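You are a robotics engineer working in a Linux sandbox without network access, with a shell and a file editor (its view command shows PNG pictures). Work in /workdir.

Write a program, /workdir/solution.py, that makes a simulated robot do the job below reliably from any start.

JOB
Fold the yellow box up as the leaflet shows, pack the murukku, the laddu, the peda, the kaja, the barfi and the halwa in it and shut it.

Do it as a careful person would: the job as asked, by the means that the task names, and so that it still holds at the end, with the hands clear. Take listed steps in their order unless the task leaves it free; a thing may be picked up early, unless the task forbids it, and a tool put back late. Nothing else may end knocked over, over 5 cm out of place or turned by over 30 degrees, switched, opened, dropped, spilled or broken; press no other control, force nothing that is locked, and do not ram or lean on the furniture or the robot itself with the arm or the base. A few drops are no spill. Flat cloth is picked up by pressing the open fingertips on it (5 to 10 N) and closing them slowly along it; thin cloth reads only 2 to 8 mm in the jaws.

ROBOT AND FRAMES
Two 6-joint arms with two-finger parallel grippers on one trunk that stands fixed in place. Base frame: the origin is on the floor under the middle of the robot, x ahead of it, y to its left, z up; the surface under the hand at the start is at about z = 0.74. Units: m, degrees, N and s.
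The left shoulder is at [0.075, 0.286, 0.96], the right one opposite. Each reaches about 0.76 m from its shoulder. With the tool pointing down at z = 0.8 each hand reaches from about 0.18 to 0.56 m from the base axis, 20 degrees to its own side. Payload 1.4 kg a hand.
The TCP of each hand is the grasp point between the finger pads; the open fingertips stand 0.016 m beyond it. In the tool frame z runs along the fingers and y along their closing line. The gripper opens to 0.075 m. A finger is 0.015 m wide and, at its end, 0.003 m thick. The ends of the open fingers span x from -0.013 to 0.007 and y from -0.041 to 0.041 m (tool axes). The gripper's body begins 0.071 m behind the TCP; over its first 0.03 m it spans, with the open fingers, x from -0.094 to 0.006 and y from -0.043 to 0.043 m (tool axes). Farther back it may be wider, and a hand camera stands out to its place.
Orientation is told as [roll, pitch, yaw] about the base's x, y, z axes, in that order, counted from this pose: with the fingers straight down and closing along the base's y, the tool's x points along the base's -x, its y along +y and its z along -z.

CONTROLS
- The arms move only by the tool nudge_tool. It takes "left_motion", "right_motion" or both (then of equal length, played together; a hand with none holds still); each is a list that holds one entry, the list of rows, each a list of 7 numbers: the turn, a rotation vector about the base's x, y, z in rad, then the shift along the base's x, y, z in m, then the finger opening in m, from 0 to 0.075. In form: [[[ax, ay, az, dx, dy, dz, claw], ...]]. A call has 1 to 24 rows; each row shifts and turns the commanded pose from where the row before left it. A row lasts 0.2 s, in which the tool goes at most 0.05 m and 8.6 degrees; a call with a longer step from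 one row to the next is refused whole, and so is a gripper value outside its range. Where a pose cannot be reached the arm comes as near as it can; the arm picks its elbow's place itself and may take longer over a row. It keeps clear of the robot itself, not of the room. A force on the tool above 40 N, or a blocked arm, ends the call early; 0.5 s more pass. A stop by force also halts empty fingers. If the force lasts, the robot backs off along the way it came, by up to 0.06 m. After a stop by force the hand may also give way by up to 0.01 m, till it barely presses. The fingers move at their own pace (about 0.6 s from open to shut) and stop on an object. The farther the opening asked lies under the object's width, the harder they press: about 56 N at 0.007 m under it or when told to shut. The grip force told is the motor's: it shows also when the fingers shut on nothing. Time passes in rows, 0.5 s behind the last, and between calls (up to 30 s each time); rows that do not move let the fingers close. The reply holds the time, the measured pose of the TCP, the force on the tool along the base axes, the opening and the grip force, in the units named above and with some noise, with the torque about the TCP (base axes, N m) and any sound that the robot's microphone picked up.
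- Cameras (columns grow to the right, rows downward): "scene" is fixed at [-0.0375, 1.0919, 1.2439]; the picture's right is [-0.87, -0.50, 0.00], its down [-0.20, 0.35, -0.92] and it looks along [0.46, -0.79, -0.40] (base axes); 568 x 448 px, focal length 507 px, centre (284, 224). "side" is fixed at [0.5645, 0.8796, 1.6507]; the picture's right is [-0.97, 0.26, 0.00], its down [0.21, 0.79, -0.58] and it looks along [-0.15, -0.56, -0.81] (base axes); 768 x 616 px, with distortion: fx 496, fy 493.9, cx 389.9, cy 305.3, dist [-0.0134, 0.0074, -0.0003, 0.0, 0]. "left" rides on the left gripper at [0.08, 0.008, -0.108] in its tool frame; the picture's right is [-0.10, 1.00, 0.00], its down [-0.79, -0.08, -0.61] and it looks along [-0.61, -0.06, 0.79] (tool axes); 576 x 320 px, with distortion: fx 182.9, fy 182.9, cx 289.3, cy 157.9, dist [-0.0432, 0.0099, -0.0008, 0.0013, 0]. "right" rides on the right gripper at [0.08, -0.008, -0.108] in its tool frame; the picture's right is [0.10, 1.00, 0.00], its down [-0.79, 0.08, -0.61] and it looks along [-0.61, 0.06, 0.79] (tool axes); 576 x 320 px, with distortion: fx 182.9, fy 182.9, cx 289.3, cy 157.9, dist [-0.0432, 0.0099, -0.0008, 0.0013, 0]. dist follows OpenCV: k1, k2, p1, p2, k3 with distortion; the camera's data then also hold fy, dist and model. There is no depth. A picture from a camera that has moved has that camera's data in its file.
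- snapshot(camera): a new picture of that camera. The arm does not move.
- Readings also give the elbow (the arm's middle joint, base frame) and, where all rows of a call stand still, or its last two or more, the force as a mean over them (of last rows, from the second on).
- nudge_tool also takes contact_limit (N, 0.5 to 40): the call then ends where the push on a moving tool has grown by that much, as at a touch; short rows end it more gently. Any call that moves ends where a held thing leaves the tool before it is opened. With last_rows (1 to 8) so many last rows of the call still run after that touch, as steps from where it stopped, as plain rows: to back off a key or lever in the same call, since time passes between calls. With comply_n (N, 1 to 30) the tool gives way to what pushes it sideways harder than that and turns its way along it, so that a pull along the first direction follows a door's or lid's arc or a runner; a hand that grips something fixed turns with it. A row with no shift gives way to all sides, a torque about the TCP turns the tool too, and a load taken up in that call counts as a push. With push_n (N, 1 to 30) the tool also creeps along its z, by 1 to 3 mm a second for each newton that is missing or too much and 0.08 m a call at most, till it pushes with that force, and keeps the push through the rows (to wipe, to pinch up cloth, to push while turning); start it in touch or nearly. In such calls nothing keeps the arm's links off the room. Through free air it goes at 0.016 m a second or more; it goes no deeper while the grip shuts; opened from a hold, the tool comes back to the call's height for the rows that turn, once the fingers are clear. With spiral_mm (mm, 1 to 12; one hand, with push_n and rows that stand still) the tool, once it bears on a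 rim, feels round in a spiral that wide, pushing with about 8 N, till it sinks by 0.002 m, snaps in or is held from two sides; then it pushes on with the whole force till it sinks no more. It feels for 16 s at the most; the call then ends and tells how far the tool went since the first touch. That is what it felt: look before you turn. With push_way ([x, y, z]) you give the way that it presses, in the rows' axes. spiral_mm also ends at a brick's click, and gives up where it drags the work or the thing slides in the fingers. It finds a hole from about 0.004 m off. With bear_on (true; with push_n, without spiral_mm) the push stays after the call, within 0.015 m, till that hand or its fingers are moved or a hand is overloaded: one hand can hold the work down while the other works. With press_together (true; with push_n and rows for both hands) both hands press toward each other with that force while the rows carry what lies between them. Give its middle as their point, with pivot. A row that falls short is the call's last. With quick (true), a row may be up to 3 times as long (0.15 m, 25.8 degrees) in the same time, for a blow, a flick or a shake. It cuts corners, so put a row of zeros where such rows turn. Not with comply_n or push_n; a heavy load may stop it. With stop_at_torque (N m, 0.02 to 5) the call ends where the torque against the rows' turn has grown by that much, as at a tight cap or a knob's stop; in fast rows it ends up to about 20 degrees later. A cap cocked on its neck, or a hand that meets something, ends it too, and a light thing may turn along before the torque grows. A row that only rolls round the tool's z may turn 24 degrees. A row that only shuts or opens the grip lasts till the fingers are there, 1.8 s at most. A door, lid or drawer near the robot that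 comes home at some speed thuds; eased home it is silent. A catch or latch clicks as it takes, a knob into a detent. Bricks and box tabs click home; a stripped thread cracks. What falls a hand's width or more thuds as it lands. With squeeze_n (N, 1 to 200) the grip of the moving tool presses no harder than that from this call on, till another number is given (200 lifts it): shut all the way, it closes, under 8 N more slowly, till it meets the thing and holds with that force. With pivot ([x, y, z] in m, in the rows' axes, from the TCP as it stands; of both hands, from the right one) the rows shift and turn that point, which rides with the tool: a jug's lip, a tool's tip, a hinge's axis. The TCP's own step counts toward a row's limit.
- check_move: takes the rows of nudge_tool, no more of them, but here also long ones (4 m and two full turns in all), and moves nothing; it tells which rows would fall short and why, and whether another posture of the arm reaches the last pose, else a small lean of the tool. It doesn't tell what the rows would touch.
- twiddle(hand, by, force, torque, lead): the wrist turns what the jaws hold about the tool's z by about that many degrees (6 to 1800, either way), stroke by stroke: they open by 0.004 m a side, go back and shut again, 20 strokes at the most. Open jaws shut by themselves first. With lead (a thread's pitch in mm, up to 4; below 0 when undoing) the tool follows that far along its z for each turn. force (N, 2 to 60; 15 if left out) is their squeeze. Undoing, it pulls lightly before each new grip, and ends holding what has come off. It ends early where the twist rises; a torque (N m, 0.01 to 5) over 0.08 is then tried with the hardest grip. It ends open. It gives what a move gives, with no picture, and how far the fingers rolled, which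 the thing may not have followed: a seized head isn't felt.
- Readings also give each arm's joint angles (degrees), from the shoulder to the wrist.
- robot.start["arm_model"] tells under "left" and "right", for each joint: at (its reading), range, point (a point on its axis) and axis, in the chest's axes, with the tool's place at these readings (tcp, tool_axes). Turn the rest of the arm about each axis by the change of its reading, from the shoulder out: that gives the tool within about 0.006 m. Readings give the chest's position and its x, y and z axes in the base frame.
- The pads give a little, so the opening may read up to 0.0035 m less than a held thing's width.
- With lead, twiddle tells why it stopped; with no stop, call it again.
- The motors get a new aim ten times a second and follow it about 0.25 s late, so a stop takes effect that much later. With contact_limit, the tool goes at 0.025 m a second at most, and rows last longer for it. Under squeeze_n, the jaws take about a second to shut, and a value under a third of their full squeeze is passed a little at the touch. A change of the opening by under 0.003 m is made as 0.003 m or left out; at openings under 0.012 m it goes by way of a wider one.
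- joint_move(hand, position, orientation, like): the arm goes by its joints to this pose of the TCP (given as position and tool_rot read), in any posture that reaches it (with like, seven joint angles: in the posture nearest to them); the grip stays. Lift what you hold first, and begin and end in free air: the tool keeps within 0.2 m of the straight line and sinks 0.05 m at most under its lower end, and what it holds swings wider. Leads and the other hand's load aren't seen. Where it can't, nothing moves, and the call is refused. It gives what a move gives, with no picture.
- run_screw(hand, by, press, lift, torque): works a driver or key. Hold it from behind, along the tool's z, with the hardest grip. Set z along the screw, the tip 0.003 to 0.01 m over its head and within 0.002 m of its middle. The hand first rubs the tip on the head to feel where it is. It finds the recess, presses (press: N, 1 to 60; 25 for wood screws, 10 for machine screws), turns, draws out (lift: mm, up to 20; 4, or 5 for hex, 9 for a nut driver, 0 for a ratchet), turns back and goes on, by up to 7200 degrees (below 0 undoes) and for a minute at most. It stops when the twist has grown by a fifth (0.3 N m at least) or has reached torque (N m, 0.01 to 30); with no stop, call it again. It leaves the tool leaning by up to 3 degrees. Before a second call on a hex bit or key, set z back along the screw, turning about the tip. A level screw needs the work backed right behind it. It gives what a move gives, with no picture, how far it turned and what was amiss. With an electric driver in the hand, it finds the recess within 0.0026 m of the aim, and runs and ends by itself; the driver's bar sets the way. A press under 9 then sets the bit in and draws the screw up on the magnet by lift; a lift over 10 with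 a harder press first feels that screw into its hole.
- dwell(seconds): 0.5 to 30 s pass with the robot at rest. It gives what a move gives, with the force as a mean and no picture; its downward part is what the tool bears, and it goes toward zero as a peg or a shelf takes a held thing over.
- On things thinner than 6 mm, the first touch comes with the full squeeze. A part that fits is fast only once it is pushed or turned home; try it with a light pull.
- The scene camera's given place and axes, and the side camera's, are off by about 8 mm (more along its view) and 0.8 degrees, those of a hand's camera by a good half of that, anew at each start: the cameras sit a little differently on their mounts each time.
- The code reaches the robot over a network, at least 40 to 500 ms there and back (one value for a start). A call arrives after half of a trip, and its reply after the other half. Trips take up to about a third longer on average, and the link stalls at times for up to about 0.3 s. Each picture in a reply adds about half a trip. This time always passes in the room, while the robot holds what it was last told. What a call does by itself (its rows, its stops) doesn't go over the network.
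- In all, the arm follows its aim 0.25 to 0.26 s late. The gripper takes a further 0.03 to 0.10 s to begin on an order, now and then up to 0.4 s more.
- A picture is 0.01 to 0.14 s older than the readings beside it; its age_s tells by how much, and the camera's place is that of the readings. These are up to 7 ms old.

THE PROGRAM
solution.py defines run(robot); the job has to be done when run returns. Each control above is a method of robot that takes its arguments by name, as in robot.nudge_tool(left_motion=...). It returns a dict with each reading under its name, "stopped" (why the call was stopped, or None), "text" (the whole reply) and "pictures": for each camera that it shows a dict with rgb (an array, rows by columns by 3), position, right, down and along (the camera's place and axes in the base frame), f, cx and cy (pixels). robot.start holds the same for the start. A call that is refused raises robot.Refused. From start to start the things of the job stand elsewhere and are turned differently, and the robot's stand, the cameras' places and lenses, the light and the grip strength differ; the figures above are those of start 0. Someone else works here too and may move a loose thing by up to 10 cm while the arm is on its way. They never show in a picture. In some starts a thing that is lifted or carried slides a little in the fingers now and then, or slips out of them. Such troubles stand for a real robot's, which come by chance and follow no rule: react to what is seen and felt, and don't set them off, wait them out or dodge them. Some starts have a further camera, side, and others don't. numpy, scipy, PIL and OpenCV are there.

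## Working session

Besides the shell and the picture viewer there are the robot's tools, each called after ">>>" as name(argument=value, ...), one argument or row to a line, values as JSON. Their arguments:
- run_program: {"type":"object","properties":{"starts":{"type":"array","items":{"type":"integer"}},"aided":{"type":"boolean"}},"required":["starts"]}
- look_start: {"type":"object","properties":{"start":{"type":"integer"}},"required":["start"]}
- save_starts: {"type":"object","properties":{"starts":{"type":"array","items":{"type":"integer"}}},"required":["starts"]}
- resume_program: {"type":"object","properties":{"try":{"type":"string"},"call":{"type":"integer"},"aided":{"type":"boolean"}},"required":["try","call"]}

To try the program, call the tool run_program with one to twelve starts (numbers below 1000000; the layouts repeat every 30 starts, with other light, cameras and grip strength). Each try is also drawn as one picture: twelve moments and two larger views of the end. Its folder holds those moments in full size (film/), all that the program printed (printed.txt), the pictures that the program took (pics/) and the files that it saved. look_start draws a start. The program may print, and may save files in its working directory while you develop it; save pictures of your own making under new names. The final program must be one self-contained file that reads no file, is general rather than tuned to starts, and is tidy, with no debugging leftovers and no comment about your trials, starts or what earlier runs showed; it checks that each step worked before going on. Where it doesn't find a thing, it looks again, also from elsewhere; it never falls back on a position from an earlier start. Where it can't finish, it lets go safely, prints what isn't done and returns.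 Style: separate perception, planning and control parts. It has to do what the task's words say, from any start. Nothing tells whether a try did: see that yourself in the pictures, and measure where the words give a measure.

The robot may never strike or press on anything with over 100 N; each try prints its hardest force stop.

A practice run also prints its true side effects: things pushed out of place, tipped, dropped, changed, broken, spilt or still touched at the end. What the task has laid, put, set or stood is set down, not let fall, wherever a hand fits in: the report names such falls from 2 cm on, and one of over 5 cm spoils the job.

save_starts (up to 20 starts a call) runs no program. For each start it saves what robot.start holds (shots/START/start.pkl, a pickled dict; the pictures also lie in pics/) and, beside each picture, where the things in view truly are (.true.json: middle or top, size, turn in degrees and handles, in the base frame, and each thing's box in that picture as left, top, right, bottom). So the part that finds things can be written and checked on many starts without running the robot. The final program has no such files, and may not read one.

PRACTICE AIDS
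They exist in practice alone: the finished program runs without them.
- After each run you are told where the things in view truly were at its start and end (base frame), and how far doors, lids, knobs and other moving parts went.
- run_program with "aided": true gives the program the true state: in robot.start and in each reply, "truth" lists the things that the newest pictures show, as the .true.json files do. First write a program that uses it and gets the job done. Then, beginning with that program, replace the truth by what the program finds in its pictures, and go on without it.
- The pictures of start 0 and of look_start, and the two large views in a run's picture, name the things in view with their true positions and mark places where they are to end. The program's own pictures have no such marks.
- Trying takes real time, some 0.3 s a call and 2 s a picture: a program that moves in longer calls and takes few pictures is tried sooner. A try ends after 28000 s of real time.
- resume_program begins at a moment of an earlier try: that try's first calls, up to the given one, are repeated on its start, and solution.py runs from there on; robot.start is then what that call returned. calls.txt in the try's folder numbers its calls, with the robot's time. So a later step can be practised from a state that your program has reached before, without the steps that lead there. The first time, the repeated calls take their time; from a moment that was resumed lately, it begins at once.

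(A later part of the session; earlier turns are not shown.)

```bash
cd /workdir; cat > tools/lg.sh <<'E'
#!/bin/bash
# lg.sh START [from] [to] [width] : newest log of a start without idle lines (R=049 picks a run)
cd /workdir; d=$(ls -d runs/${R}*_start$1 | tail -1)
awk -v a=${2:-0} -v b=${3:-9999} '/^#/{n=substr($1,2)+0} n>=a&&n<=b' $d/log.txt | grep -v -E "^#[0-9]+ (bring|let_go) .*\| *$" | sed 's/ | *$//; s/-0,/0,/g' | cut -c1-${4:-150}
E
tools/lg.sh 9 0 45 130; echo ...; tools/lg.sh 9 60 102 130; grep -h DONE runs/049*/log.txt
```

```text
#1 bring l 320,240,960 e -1,0,0 F 2,0,1 | 363,128,8 
PLAN survey 16 0.97 [0.47, 0.4]
LOOK box 373,127,8 gauge 9.6,-0.8,-0.3 tray 446,-138,-2 1,1
#28 DONE find t=37 real=38 cpu=10
PLAN raise the right side r0:0.47 l31:0.91 gap 42
PLAN slide the box l0:1.00 r0:1.00 gap 108
#31 glance 150,146,1 true 0,0,0
#32 slide l 20,120,3 e -1,0,3 F -1,0,10 r 20,-120,3 e 0,0,2 F 1,1,11
#33 slide l 30,126,3 e -5,0,3 F -5,-2,8 r -3,-112,3 e 8,-1,1 F 5,0,7 | 358,134,4 
#34 slide l 30,126,73 e 0,-1,-1 F 0,-1,-2 r -3,-112,73 e 3,-2,1 F 1,-1,-0
#38 LOOK 286/294 368,134,4 e 0,1,0 
PLAN raise the right side r0:0.53 l30:0.91 gap 38
PLAN slide the box l0:1.00 r0:1.00 gap 104
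#42 glance 150,147,0 true 0,1,0
#43 slide l 20,120,3 e -1,-1,3 F -1,1,11 r 20,-120,3 e 0,-2,2 F -1,-1,8
#44 slide l 26,129,3 e -2,-3,3 F -3,-2,9 r 10,-111,3 e 3,-3,1 F 4,0,7 | 357,142,2 
#45 slide l 26,129,73 e -1,-2,-2 F 0,-1,-1 r 10,-111,73 e 4,-1,0 F 0,0,0
...
#60 raise_side l -30,25,2 e 2,-5,6 F -2,-2,18 r -30,-168,35 e 0,-1,0 F 2,2,-2 | rs=41 
#61 raise_side l -30,25,2 e 1,-3,5 F -2,7,17 r -30,-149,3 e 2,3,6 F -2,-12,8 | rs=44 
#62 16/132 t5.0 r -30,-143,16 e 5,20,7 F 0,-3,-2 | rs=72 
#63 55/132 t2.3 r -30,-115,37 e 4,-2,-5 F -1,-4,-1 | rs=78 
#64 67/132 t2.8 r -30,-105,39 e 4,-7,-4 F -2,-6,-2 | rs=86 
#65 76/132 t3.8 r -30,-98,39 e 4,-9,-4 F -1,-6,-1 | rs=92 
#66 84/132 t5.0 r -30,-93,38 e 4,-7,-4 F -1,-7,-1 | rs=100 
#67 95/132 t5.9 r -30,-87,36 e 3,-9,-2 F 0,-7,1 | rs=107 
#68 103/132 t7.0 r -30,-82,34 e 3,-7,-2 F 0,-7,1 | rs=120 
#69 115/132 t7.0 r -30,-76,29 e 2,-7,-2 F -1,-6,3 | rs=134 
#70 130/132 t7.0 r -30,-70,22 e 2,-12,5 F 0,-6,8 | rbe=-3 rfe=-3 rs=136 
#71 132/132 t7.0 r -30,-69,21 e 2,-13,5 F -2,-6,9 | 358,137,2 rbe=-5 rfe=-5 rs=137 
#72 127 crease 9.0 r -30,-69,21 e 1,-14,4 F -1,-7,10 | rbe=-9 rfe=-9 rs=139 
#73 129 crease 11.0 r -30,-69,21 e 1,-13,4 F 0,-8,10 | rbe=-13 rfe=-13 rs=141 
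#74 131 crease 13.0 r -30,-69,21 e 1,-13,3 F 0,-7,12 | rbe=-17 rfe=-17 rs=142 
#75 132 crease 15.0 r -30,-69,21 e 0,-13,3 F 1,-7,13 | rbe=-20 rfe=-20 rs=144 
#76 134 crease 17.0 r -30,-69,21 e 0,-12,2 F 0,-9,13 | rbe=-26 rfe=-26 rs=146 
#77 135 crease 19.0 r -30,-69,21 e 0,-12,1 F 0,-8,16 | rbe=-30 rfe=-30 rs=148 
#78 raise_side l -30,25,2 e 3,-5,6 F -1,-1,17 r -30,-136,35 e 0,-1,-3 F 2,1,-1 | 358,138,2 rfe=-12 rs=86 
#79 let_go l -30,25,62 e 0,-3,1 F -1,0,-1 r -30,-136,75 e 2,1,2 F 0,-1,-2 | rbe=-12 
#83 LOOK 353/384 368,138,2 e 1,1,0 rs=85(-1) rfe=-12(-0) rbe=-12(+0)
#83 DONE raise the right side t=152 real=163 cpu=16
PLAN raise the left side l0:1.00 r90:0.96 gap 26
#87 glance 168,159,1 true 1,1,0
#88 hold_down r -60,-25,2 e 3,-2,5 F -1,-1,16
#89 raise_side l -30,152,0 e 0,-26,2 F -1,11,6 r -60,-25,2 e 5,10,4 F -1,-6,7 | 364,112,0 
#90 13/24 t6.0 l -30,151,12 e -2,-81,18 F 0,1,-1 | 364,112,-1 
#91 raise_side l -30,168,30 e -1,-3,0 F 0,-1,-2 r -60,-25,2 e 9,20,5 F -1,4,12 | 364,113,-1 
#92 let_go l -30,168,70 e -1,-2,0 F 0,0,-2 r -60,-25,62 e -2,2,2 F -1,-1,-1 | 364,109,0 
#96 LOOK 312/338 375,109,0 e 1,0,0 ls=0(+0) lfe=1(+1) lbe=-0
PLAN raise the left side l0:1.00 r90:0.96 gap 26
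PLAN slide the box l0:1.00 r1:0.98 gap 37
#100 glance 154,141,2 true 1,0,0
#101 slide l 20,120,3 e -1,0,3 F -1,1,10 r 20,-50,3 e 1,-2,2 F -1,0,8
#102 slide l 10,143,3 e 3,-1,2 F 4,-4,7 r 10,-27,3 e 4,-3,2 F -1,-5,7 | 358,128,-1 
#29 DONE find t=49 real=46 cpu=11
#76 DONE raise the right side t=148 real=149 cpu=15
#27 DONE find t=37 real=38 cpu=9
#29 DONE find t=42 real=41 cpu=10
#28 DONE find t=37 real=38 cpu=10
#83 DONE raise the right side t=152 real=163 cpu=16
```

```bash
cd /workdir && for s in 3 0 1; do echo "== $s"; tools/lg.sh $s 0 999 120 | grep -E -v "PLAN|glance|let_go|LOOK [0-9]|DONE" | grep -v -E "slide.*,7[0-9] e" | awk '{k=$2} NR<=24 || /STOP/' ; done; grep -h -A2 hold_down runs/049_start0/log.txt | grep -v "^--" | sed -n 4,12p | cut -c1-120
```

```text
== 3
#2 bring l 320,240,960 e 1,-1,1 F 2,0,1 r 320,-80,960 e 1,-2,0 F -1,-3,-0 | 392,190,14 
LOOK box 400,190,14 gauge 8.3,0.2,0.4 tray 555,-90,-1 None
#33 slide l 20,120,3 e -1,0,3 F 0,0,10 r 20,-120,5 e -1,-1,0 F 1,1,8
#34 slide l 14,114,3 e -3,-2,2 F 2,2,8 r -46,-118,5 e 9,-4,-2 F 5,0,6 | 371,182,7 
#44 hold_down l -30,25,2 e -2,1,6 F -2,0,20
#45 STOP raise_side the move was stopped: stopped in row 17 (left hand): the force on the tool passed its limit at 40 N 
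#45 FAIL the move was stopped: stopped in row 17 (left hand): the force on the tool passed its limit at 40 N (the readin
#46 retreat l -24,34,64 e -4,1,-1 F 1,-1,-1 r -36,-123,67 e -7,-22,-2 F 0,0,-2
#55 slide l 20,120,3 e -7,4,3 F 1,0,10 r 20,-120,4 e -7,-28,-1 F 0,0,11
#56 slide l 11,111,3 e -2,6,2 F 3,2,7 r -11,-128,4 e 3,-30,-5 F 5,1,8 | 367,187,3 
#66 hold_down l -60,25,2 e -7,4,6 F -1,1,21
#67 raise_side l -60,25,2 e -7,3,5 F -1,11,18 r -30,-152,1 e -11,-2,3 F 0,-13,2 | 368,186,3 
#68 13/24 t6.0 r -30,-151,12 e -17,82,48 F 0,0,-2 | 371,176,4 
#69 raise_side l -60,25,2 e -1,-9,6 F 1,-4,17 r -30,-168,61 e -7,-26,-10 F 3,2,-1
#79 hold_down l -30,25,2 e -7,5,6 F -1,0,19
#80 raise_side l -30,25,2 e -7,2,5 F -2,11,17 r -30,-152,1 e -8,-2,3 F 0,-11,0 | 372,175,4 
#81 13/24 t6.0 r -30,-151,12 e -15,80,44 F 0,0,-1 | 374,166,4 
#82 raise_side l -30,25,2 e -2,-9,6 F 1,-3,16 r -30,-168,56 e -8,-24,-10 F 3,2,0 | 375,165,4 
#92 slide l 20,120,3 e -4,3,3 F 1,0,10 r 20,-120,5 e -6,-25,0 F 0,0,9
#93 slide l 15,154,3 e -1,-2,2 F 3,-5,9 r -4,-86,5 e 0,-31,0 F 0,-5,7 | 364,191,2 
#103 hold_down l -60,25,2 e -6,4,6 F -1,0,21
#104 raise_side l -60,25,2 e -4,-7,6 F 0,5,14 r -30,-152,1 e 7,82,24 F 0,1,-2 | 367,181,2 
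#105 13/24 t6.0 r -30,-151,12 e -9,76,47 F -1,-1,-2 | 367,180,2 
#106 raise_side l -60,25,2 e -2,-8,6 F 1,-4,17 r -30,-168,59 e -8,-25,-9 F 2,2,-1
== 0
#1 bring l 320,240,960 e 0,2,0 F 2,0,0 | 322,145,-6 
LOOK box 317,144,-6 gauge -4.8,-0.6,0.3 tray 428,-142,0 0,0
#34 slide l 20,120,3 e -1,-1,2 F 0,1,9 r 20,-120,3 e 0,0,0 F 1,1,10
#35 slide l 57,110,3 e -4,0,2 F -3,1,7 r 81,-129,3 e 0,-2,0 F -4,-1,5 | 361,131,-1 
#45 hold_down l -30,25,2 e -1,1,4 F -1,-1,17
#46 raise_side l -30,25,2 e -2,1,4 F 0,10,14 r -30,-152,1 e -6,1,0 F 0,-16,-1
#47 13/24 t6.0 r -30,-151,13 e -5,6,11 F 0,-15,0 | rs=26 
#48 raise_side l -30,25,2 e 2,-11,4 F 2,-3,13 r -30,-168,24 e -2,0,-2 F 1,1,-1 | 363,120,-1 rs=6 
#49 raise_side l -30,25,2 e 3,-8,4 F 0,4,12 r -30,-152,1 e -4,-2,2 F 1,-10,-0 | 364,127,-2 rs=7 
#50 13/38 t6.0 r -30,-149,13 e -4,2,3 F 0,-9,-2 | 364,129,-2 rs=22 
#51 30/38 t5.5 r -30,-142,26 e -3,0,-2 F 0,-7,-3 | rs=32 
#52 38/38 t5.8 r -30,-138,32 e -3,2,1 F -1,-5,-2 | rs=44 
#53 raise_side l -30,25,2 e 3,-7,4 F 1,-3,14 r -30,-168,33 e 4,5,-1 F 2,2,-1 | rs=19 
#54 raise_side l -30,25,2 e 3,-6,4 F -1,6,14 r -30,-149,4 e 1,0,2 F 0,-13,5 | rs=18 
#55 16/132 t5.0 r -30,-143,17 e 2,0,0 F 2,-6,0 | rs=31 
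#56 32/132 t5.0 r -30,-133,27 e 2,-2,-1 F 0,-7,-3 | rs=45 
#57 45/132 t5.4 r -30,-124,34 e 3,2,3 F -1,-6,1 | rs=65 
#58 65/132 t4.9 r -30,-107,39 e 3,3,3 F -1,-6,2 | rs=86 
#59 91/132 t4.4 r -30,-89,37 e 3,-2,4 F -1,-6,3 | rs=102 
#60 109/132 t4.7 r -30,-79,32 e 1,-8,1 F -1,-6,3 | rs=112 
#61 119/132 t5.7 r -30,-74,28 e 0,-10,0 F -1,-6,5 | rs=120 
#62 127/132 t6.9 r -30,-71,24 e -1,-9,-1 F -2,-8,7 | rbe=-1 rfe=-1 rs=135 
#63 132/132 t7.0 r -30,-69,21 e 0,-10,2 F -1,-6,7 | rbe=-3 rfe=-3 rs=136 
#64 132/132 t7.0 r -30,-69,21 e 0,-10,2 F -1,-6,6
#82 STOP raise_side the move was stopped: stopped in row 16 (right hand): the force on the tool passed its limit at 40 N
== 1
#1 bring l 320,240,960 e -1,-1,-1 F 1,0,1 r 320,-80,960 e 2,0,-1 F -1,-2,-2 | 296,237,22 
#14 STOP bring the move was stopped: ["left hand out of reach, approached as far as the arm can: row 15 (row 15: the arm
LOOK box 291,240,23 gauge -4.5,3.0,0.7 tray 431,-35,1 2,0
#31 slide l 20,120,3 e -2,0,3 F 0,0,17 r 20,-120,5 e 0,2,-2 F 0,1,10
#32 slide l 133,75,3 e -25,9,4 F -5,1,9 r 40,-147,5 e 10,-4,-3 F -3,-1,6 | 357,235,10 
#42 hold_down l 0,25,2 e 1,1,5 F -3,3,24
#43 raise_side l 0,25,2 e 1,-1,5 F -3,11,24 r -30,-152,2 e -7,1,-2 F 1,-16,-1 | 360,234,9 
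#44 STOP 13/24 t6.0 the move was stopped: stopped in row 4 (right hand): the arm was blocked; the commanded pose is now 
#44 FAIL the move was stopped: stopped in row 4 (right hand): the arm was blocked; the commanded pose is now the measure
#45 retreat l -16,37,63 e 4,0,-1 F 0,-2,-2 r -54,-111,100 e 0,-32,-11 F 2,2,1 | 360,232,9 
#54 slide l 20,120,3 e -6,-1,3 F 0,0,12 r 20,-50,5 e -9,-31,-6 F -3,-3,12 | 361,233,9 
#55 slide l 51,110,3 e -32,8,4 F -6,2,9 r 19,-58,5 e -9,-26,-6 F 2,4,10 | 363,232,9 
#65 slide l 20,120,3 e -5,0,3 F 1,0,13 r 20,-50,5 e -5,-32,-6 F -3,-3,12
#66 slide l 47,123,3 e -24,0,4 F -6,-1,9 r 19,-44,5 e -5,-34,-6 F 4,-2,10 | 367,236,6 
#76 hold_down l 0,25,2 e -3,1,4 F 0,2,22
#77 raise_side l 0,25,2 e -3,1,4 F -2,8,21 r -30,-151,2 e -5,2,2 F -3,-8,1 | rfe=3 rs=20 
#78 13/54 t6.0 r -30,-147,13 e -6,1,-2 F 0,-4,-2 | rfe=1 rs=24 
#79 24/54 t6.2 r -30,-142,22 e -5,-1,-4 F 0,-4,-3 | rs=32 
#80 32/54 t6.8 r -30,-137,27 e -5,-2,-3 F -3,-6,-1 | rs=39 
#81 41/54 t7.3 r -30,-131,32 e -5,-7,-5 F -2,-5,-2 | rs=40 
#82 45/54 t8.3 r -30,-128,34 e -6,-6,-1 F -2,-7,-1 | rs=49 
#83 52/54 t9.0 r -30,-122,37 e -6,-5,1 F -3,-7,-1 | rs=58 
#84 54/54 t9.0 r -30,-120,38 e -6,-6,1 F -2,-8,1
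#85 54/54 t9.0 r -30,-120,38 e -6,-6,1 F -3,-7,1 | 368,236,6 rs=59 
#81 hold_down r -30,-25,2 e 3,1,2 F 0,0,14 |  
#82 STOP raise_side the move was stopped: stopped in row 16 (right hand): the force on the tool passed its limit at 40 N
#82 FAIL the move was stopped: stopped in row 16 (right hand): the force on the tool passed its limit at 40 N (the readi
#103 hold_down r -60,-25,2 e 1,-2,2 F 0,-1,13 |  
#104 raise_side l -30,152,0 e 2,-38,5 F -2,1,1 r -60,-25,2 e 2,14,1 F -1,-3,2 | 369,88,0 rs=84 
#105 13/24 t6.0 l -30,151,12 e -3,-62,14 F 0,1,-1 | 369,90,0 
#127 hold_down r -60,-25,2 e 0,-2,2 F 0,1,15 |  
#128 raise_side l -30,152,0 e 2,-47,6 F -1,0,0 r -60,-25,2 e 3,15,1 F 1,-2,4 | 371,82,2 
#129 13/24 t6.0 l -30,151,12 e -5,-67,14 F 0,0,-2 | 371,83,2 
```

```bash
cd /workdir && wc -l src/*.py dev/*.py && cat src/a_base.py
```

```text
   321 src/a_base.py
   319 src/b_see.py
   213 src/c_plan.py
   374 src/c_steps.py
   413 src/d_control.py
   305 src/e_job.py
    21 dev/ba.py
   114 dev/devtools.py
     1 dev/exp.py
    30 dev/kfit.py
    87 dev/lib.py
    24 dev/lib0.py
    19 dev/offcal.py
    61 dev/pnp.py
  2302 total
"""Fold the yellow snack box, pack the six sweets into it and shut it."""
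import collections
import contextlib
import copy
import functools
import itertools

import cv2
import numpy as np
from scipy.ndimage import map_coordinates
from scipy.optimize import linear_sum_assignment
from scipy.spatial.distance import cdist
from scipy.spatial.transform import Rotation

# ======================================================================== geometry and models
# Poses are 4 x 4 matrices, lengths are in m and angles in degrees. Leading axes hold batches.

X, Y, Z = np.eye(3)
HANDS = ("left", "right")
TABLE_Z = 0.74
WIDE = 0.075        # largest finger opening
TIP = 0.016         # from the TCP to the fingertips


def norm(v):
    return np.linalg.norm(v, axis=-1)


def unit(v):
    return np.asarray(v, float) / np.maximum(norm(v), 1e-12)[..., None]


def cross(a, b):
    a, b = np.asarray(a), np.asarray(b)
    return a[..., [1, 2, 0]] * b[..., [2, 0, 1]] - a[..., [2, 0, 1]] * b[..., [1, 2, 0]]


def wrap(angle, period=360.0):
    return (angle + period / 2) % period - period / 2


def bearing(x, y):
    return np.degrees(np.arctan2(y, x))


def shift(x=0.0, y=0.0, z=0.0):
    offset = np.stack(np.broadcast_arrays(x, y, z), -1)
    pose = np.tile(np.eye(4), offset.shape[:-1] + (1, 1))
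    pose[..., :3, 3] = offset
    return pose


def turn(axis, angle):
    spin = np.zeros((4, 4))
    spin[:3, :3] = cross(np.eye(3), unit(axis))
    angle = np.radians(angle)[..., None, None]
    return np.eye(4) + np.sin(angle) * spin + (1 - np.cos(angle)) * (spin @ spin)


def turn_by(vector):
    return turn(vector, norm(vector))


def turn_between(first, second):
    """Rotation vector (degrees, base axes) that takes the first pose's axes to the second's."""
    return Rotation.from_matrix(second[:3, :3] @ first[:3, :3].T).as_rotvec(degrees=True)


def inverse(pose):
    return np.linalg.inv(pose)


def apply(pose, points):
    """One point, or rows of points, carried by a pose."""
    points = np.asarray(points, float)
    offset = pose[..., :3, 3] if points.ndim == 1 else pose[..., None, :3, 3]
    return points @ np.swapaxes(pose[..., :3, :3], -1, -2) + offset


def placed(axes, points):
    """Poses with these axes at these points."""
    poses = axes + 0.0 * np.asarray(points)[..., :1, None]
    poses[..., :3, 3] = points
    return poses


def grid(*values):
    return [np.array(column, float) for column in zip(*itertools.product(*values))]


def between(first, second, step=0.03, angle=6.0):
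    """Even steps from the first pose (left out) to the second."""
    way, spin = second[:3, 3] - first[:3, 3], turn_between(first, second)
    count = int(np.ceil(max(1.0, norm(way) / step, norm(spin) / angle)))
    parts = np.arange(1, count + 1) / count
    poses = turn(spin, parts * norm(spin)) @ first
    poses[:, :3, 3] = first[:3, 3] + parts[:, None] * way
    return poses


DOWN = turn(Y, 180.0)   # the tool with its fingers straight down


class Arm:
    """Kinematics of one arm. Its poses are those of the point between the fingertips, in tool axes."""

    JOINTS = [0, 1, 3, 4, 5, 6]
    NEUTRAL = np.array([0.0, 0.0, 90.0, 0.0, 90.0, 0.0])       # upper arm upright, the rest straight ahead
    SAG = np.array([0.0, 0.05, 0.0, 0.56, 0.6, 0.0])           # degrees that a link bends per N m
    PLAY = np.array([0.17, 0.07, 0.0, 0.03, 0.09, 0.07])       # degrees that a link trails its motor
    STIFFNESS = np.array([80.0, 85.0, 85.0, 14.0, 12.0, 10.0])  # N m per rad
    WEIGHTS = np.array([0.0, 12.7, 8.8, 4.4, 3.4, 5.4])        # N
    # Errors: joint zeros (6), shift and tilt of the base (3 + 2), shift and turn of the camera (3 + 3).
    ERROR_MEAN = np.r_[np.zeros(10), -0.5, np.zeros(6)]
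    ERROR_SPREAD = np.r_[0.3, 0.5, 0.5, 3.0, 0.6, 2.5, 0.010, 0.005, 0.005, 0.4, 0.4, [0.005] * 3, [0.35] * 3]
    # Drag: friction at no load (6, degrees), friction per load (6), share of the weight that no motor bears (1).
    DRAG_MEAN = np.r_[0.25, 0.5, 0.5, 0.6, 0.75, 0.8, [0.18] * 6, 0.05]
    DRAG_SPREAD = np.r_[[0.2] * 6, [0.06] * 6, 0.06]

    def __init__(self, description, chest):
        self.limits = np.array(description["range"], float)[self.JOINTS]
        self.zero = np.array(description["at"], float)[self.JOINTS]
        self.points = apply(chest, np.array(description["point"], float)[self.JOINTS])
        self.axes = unit(np.array(description["axis"], float)[self.JOINTS] @ chest[:3, :3].T)
        tool = shift(*description["tcp"])
        tool[:3, :3] = Rotation.from_matrix(np.array(description["tool_axes"], float).T).as_matrix()
        self.tool = chest @ tool @ shift(z=TIP)
        self.tool, self.axes, self.points = self.chain(self.NEUTRAL)[:3]
        self.zero = self.NEUTRAL
        self.errors, self.drag = self.ERROR_MEAN, self.DRAG_MEAN
        self.eye = np.eye(4)                                       # the camera's pose in the tool

    def chain(self, q):
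        """The tool's pose, the joints' axes and points on them, and each link's motion from neutral."""
        link, links = np.eye(4), []
        for joint, (axis, point) in enumerate(zip(self.axes, self.points)):
            motion = turn(axis, q[..., joint] - self.zero[joint])
            motion[..., :3, 3] = point - motion[..., :3, :3] @ point
            link = link @ motion
            links.append(link)
        links = np.stack(links, -3)
        axes = (links[..., :3, :3] @ self.axes[..., None])[..., 0]
        points = (links[..., :3, :3] @ self.points[..., None])[..., 0] + links[..., :3, 3]
        return link @ self.tool, axes, points, links

    def unchain(self, pose):
        """Joint angles for a pose, elbow up. Beyond the arm's reach the elbow's angle passes its limit."""
        base, shoulder, elbow, bend = self.points[:4]
        wrist = np.array([self.points[4, 0], *self.points[5, 1:]])
        motion = pose @ inverse(self.tool)
        reach = apply(motion, wrist) - base
        swing = bearing(reach[..., 0], reach[..., 1])
        hand = turn(Z, -swing) @ motion
        pitch = bearing(hand[..., 0, 0], -hand[..., 2, 0])
        yaw = np.degrees(np.arcsin(np.clip(hand[..., 1, 0], -1.0, 1.0)))
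        roll = bearing(hand[..., 1, 1], -hand[..., 1, 2])
        first, upper, fore, last = (v[0] - 1j * v[2] for v in (shoulder - base, elbow - shoulder, bend - elbow, wrist - bend))
        span = norm(reach[..., :2]) - 1j * reach[..., 2] - first - last * np.exp(1j * np.radians(pitch))
        cosine = (abs(span) ** 2 - abs(upper) ** 2 - abs(fore) ** 2) / (2 * abs(upper) * abs(fore))
        knee = np.arccos(np.clip(cosine, -1.0, 1.0)) - np.angle(fore / upper)
        lift = np.degrees(np.angle(span / (upper + fore * np.exp(1j * knee))))
        knee = np.degrees(knee)
        angles = np.stack([swing, lift, knee, wrap(pitch - lift - knee), yaw, roll], -1)
        return self.NEUTRAL + angles * np.sign(self.axes.sum(1))

    def angles(self, pose):
        """Like unchain, without what the small skews of the axes leave over."""
        q = self.unchain(pose)
        return q + wrap(q - self.unchain(self.chain(q)[0]))

    def load(self, q):
        """The torque of the arm's own weight on each joint."""
        pose, axes, points = self.chain(q)[:3]
        centres = np.concatenate([(points[..., :3, :] + points[..., 1:4, :]) / 2, points[..., 4:, :],
                                  apply(pose, [[-0.044, 0.0, -0.101]])], -2)
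        beyond = np.triu(np.ones((6, 6))) * self.WEIGHTS
        return (axes * cross(beyond @ centres - beyond.sum(1)[:, None] * points, -Z)).sum(-1)

    def torques(self, q, force):
        pose, axes, points = self.chain(q)[:3]
        return (cross(axes, pose[..., None, :3, 3] - points) * np.asarray(force)[..., None, :]).sum(-1)

    def give(self, q, force):
        """How far the command has to lie beyond q for the fingertips to push with this force."""
        torques = self.torques(q, force)
        return np.degrees(torques / self.STIFFNESS) + self.SAG * torques

    def drag_terms(self, q, way, force):
        """How far each joint trails its command, per unit of each of the figures in DRAG_MEAN."""
        load, degrees = self.load(q), np.degrees(1.0 / self.STIFFNESS)
        return np.c_[np.diag(way), np.diag(way * np.abs(load - self.torques(q, force)) * degrees), -load * degrees]

    def mount(self, errors):
        return shift(*(self.points[0] + errors[6:9])) @ turn_by([*errors[9:11], 0.0]) @ shift(*-self.points[0])

    def pose(self, q, way=0.0, errors=None):
        """The true pose when the motors read q, having last turned that way."""
        errors = self.errors if errors is None else errors
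        return self.mount(errors) @ self.chain(q + errors[:6] + self.SAG * self.load(q) - self.PLAY * way)[0]

    def camera(self, q, way=0.0, errors=None):
        """The true pose of the hand's camera."""
        errors = self.errors if errors is None else errors
        return self.pose(q, way, errors) @ placed(turn_by(errors[14:]) @ self.eye, self.eye[:3, 3] + errors[11:14])

    def solve(self, pose):
        """What the motors read when the tool truly has this pose."""
        q = self.angles(inverse(self.mount(self.errors)) @ pose) - self.errors[:6]
        return q - self.SAG * self.load(q)

    def room(self, q):
        """Degrees left to the nearest joint limit."""
        return np.minimum(q - self.limits[:, 0], self.limits[:, 1] - q).min(-1)


CARD = 0.003        # thickness of the card


def side_of(name):
    return 1 if name.startswith("left") else -1


def mirrored(half):
    return half + [(r, -t) for r, t in half[::-1]]


def pattern():
    """The blank in mm. For each panel: its parent, its hinge's place, the way it points, and its outline.

    The box's x runs from the front wall to the lid. A panel's own x runs out from its hinge, its y along
    the hinge and its z out of its inner face.
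    """
    panels = {
        "floor": (None, 0.0, 0.0, 0, mirrored([(-85.0, -95.0), (85.0, -95.0)])),
        "front wall": ("floor", -86.6, 0.0, 180, mirrored([(0.0, -96.0), (50.9, -96.0)])),
        "wall top": ("front wall", -137.5, 0.0, 180, mirrored([(0.0, -94.2), (6.8, -94.2)])),
        "inner wall": ("wall top", -144.3, 0.0, 180, mirrored(
            [(0.0, -94.2), (50.0, -91.5), (50.0, -72.0), (52.9, -71.0), (52.9, -37.0), (50.0, -36.0)])),
        "back wall": ("floor", 86.8, 0.0, 0, mirrored([(0.0, -96.0), (50.7, -96.0)])),
        "lid": ("back wall", 137.5, 0.0, 0, mirrored([(0.0, -92.2), (164.5, -92.2)])),
        "tuck flap": ("lid", 302.0, 0.0, 0, mirrored([(0.0, -87.7), (43.0, -75.7)])),
    }
    ear = [(0.0, 3.0), (60.0, 3.0), (60.0, 39.5), (40.5, 49.8), (0.0, 49.8)]
    wing = [(0.0, 7.2), (1.8, 7.2), (16.3, 14.0), (32.3, 32.5), (43.1, 55.5), (43.1, 141.5), (0.0, 158.2)]
    for name, side in (("left", 1), ("right", -1)):
        panels[name + " side"] = ("floor", 0.0, side * 96.5, side * 90, mirrored([(0.0, -85.0), (51.5, -85.0)]))
        panels[name + " front ear"] = (name + " side", -83.0, side * 96.5, 180, [(r, -side * t) for r, t in ear])
        panels[name + " back ear"] = (name + " side", 83.0, side * 96.5, 0, [(r, side * t) for r, t in ear])
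        panels[name + " wing"] = ("lid", 137.5, side * 92.2, side * 90, [(r, -side * t) for r, t in wing])
    return panels


def edge_samples(step=7.0):
    """Points along the panels' outlines: the panel's number, the place and the way out of the panel."""
    samples = []
    for number, (*_, outline) in enumerate(pattern().values()):
        outline = np.array(outline)
        for start, end in zip(outline, np.roll(outline, -1, 0)):
            out, count = unit((end - start)[::-1] * [1, -1]), int(norm(end - start) / step)
            out *= np.sign(out @ (start - outline.mean(0)))
            samples += [(number, *(start + (end - start) * (k + 0.5) / count) / 1000, *out) for k in range(count)]
    return np.array(samples)


class Box:
    """The box as a tree of flat panels: where it lies and how far each hinge is folded."""

    PANELS = list(pattern())
    PARENT = {name: panel[0] for name, panel in pattern().items()}
    FLAT = {name: shift(u / 1000, v / 1000, CARD / 2) @ turn(Z, way) for name, (_, u, v, way, _) in pattern().items()}
    OUTLINE = {name: np.array(panel[4]) / 1000 for name, panel in pattern().items()}
    SAMPLES = edge_samples()
    OWNERS = SAMPLES[:, 0].astype(int)

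    def __init__(self, pose, angles=None):
        self.pose = pose
        self.angles = dict.fromkeys(self.PANELS, 0.0) | (angles or {})

    def folded(self, angles):
        return Box(self.pose, self.angles | angles)

    def at(self, pose):
        return Box(pose, self.angles)

    @classmethod
    def hangs_on(cls, name, hinges):
        return name is not None and (name in hinges or cls.hangs_on(cls.PARENT[name], hinges))

    @classmethod
    def moved_by(cls, hinges):
        """Which of the edge samples these hinges move."""
        return np.array([cls.hangs_on(name, hinges) for name in cls.PANELS])[cls.OWNERS]

    def frame(self, name, angle=None):
        """A panel's pose, if need be at other angles of its own hinge."""
        parent = self.PARENT[name]
        if parent is None:
            return self.pose @ self.FLAT[name]
        angle = self.angles[name] if angle is None else angle
        return self.frame(parent) @ (inverse(self.FLAT[parent]) @ self.FLAT[name]) @ turn(-Y, angle)

    def frames(self):
        return np.stack(np.broadcast_arrays(*map(self.frame, self.PANELS)), -3)

    def edges(self, chosen=slice(None)):
        """The edge samples' places, their ways out of their panels, and the panels' normals."""
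        frames, (_, r, t, out_r, out_t) = self.frames()[..., self.OWNERS[chosen], :3, :], self.SAMPLES[chosen].T[..., None]
        return frames[..., 3] + r * frames[..., 0] + t * frames[..., 1], out_r * frames[..., 0] + out_t * frames[..., 1], frames[..., 2]

    def corners(self, name):
        return apply(self.frame(name), np.pad(self.OUTLINE[name], ((0, 0), (0, 1))))


# Length, width and height of the sweets, in the order of packing.
SWEETS = {"murukku": (0.050, 0.050, 0.017), "laddu": (0.037, 0.037, 0.034), "peda": (0.042, 0.042, 0.018),
          "kaja": (0.038, 0.029, 0.019), "barfi": (0.040, 0.040, 0.018), "halwa": (0.044, 0.030, 0.020)}
ROUND = ("murukku", "laddu", "peda")
TRAY = np.array([0.28, 0.20, 0.014])
TRAY_Z = TABLE_Z + 0.004    # the tray's floor
```

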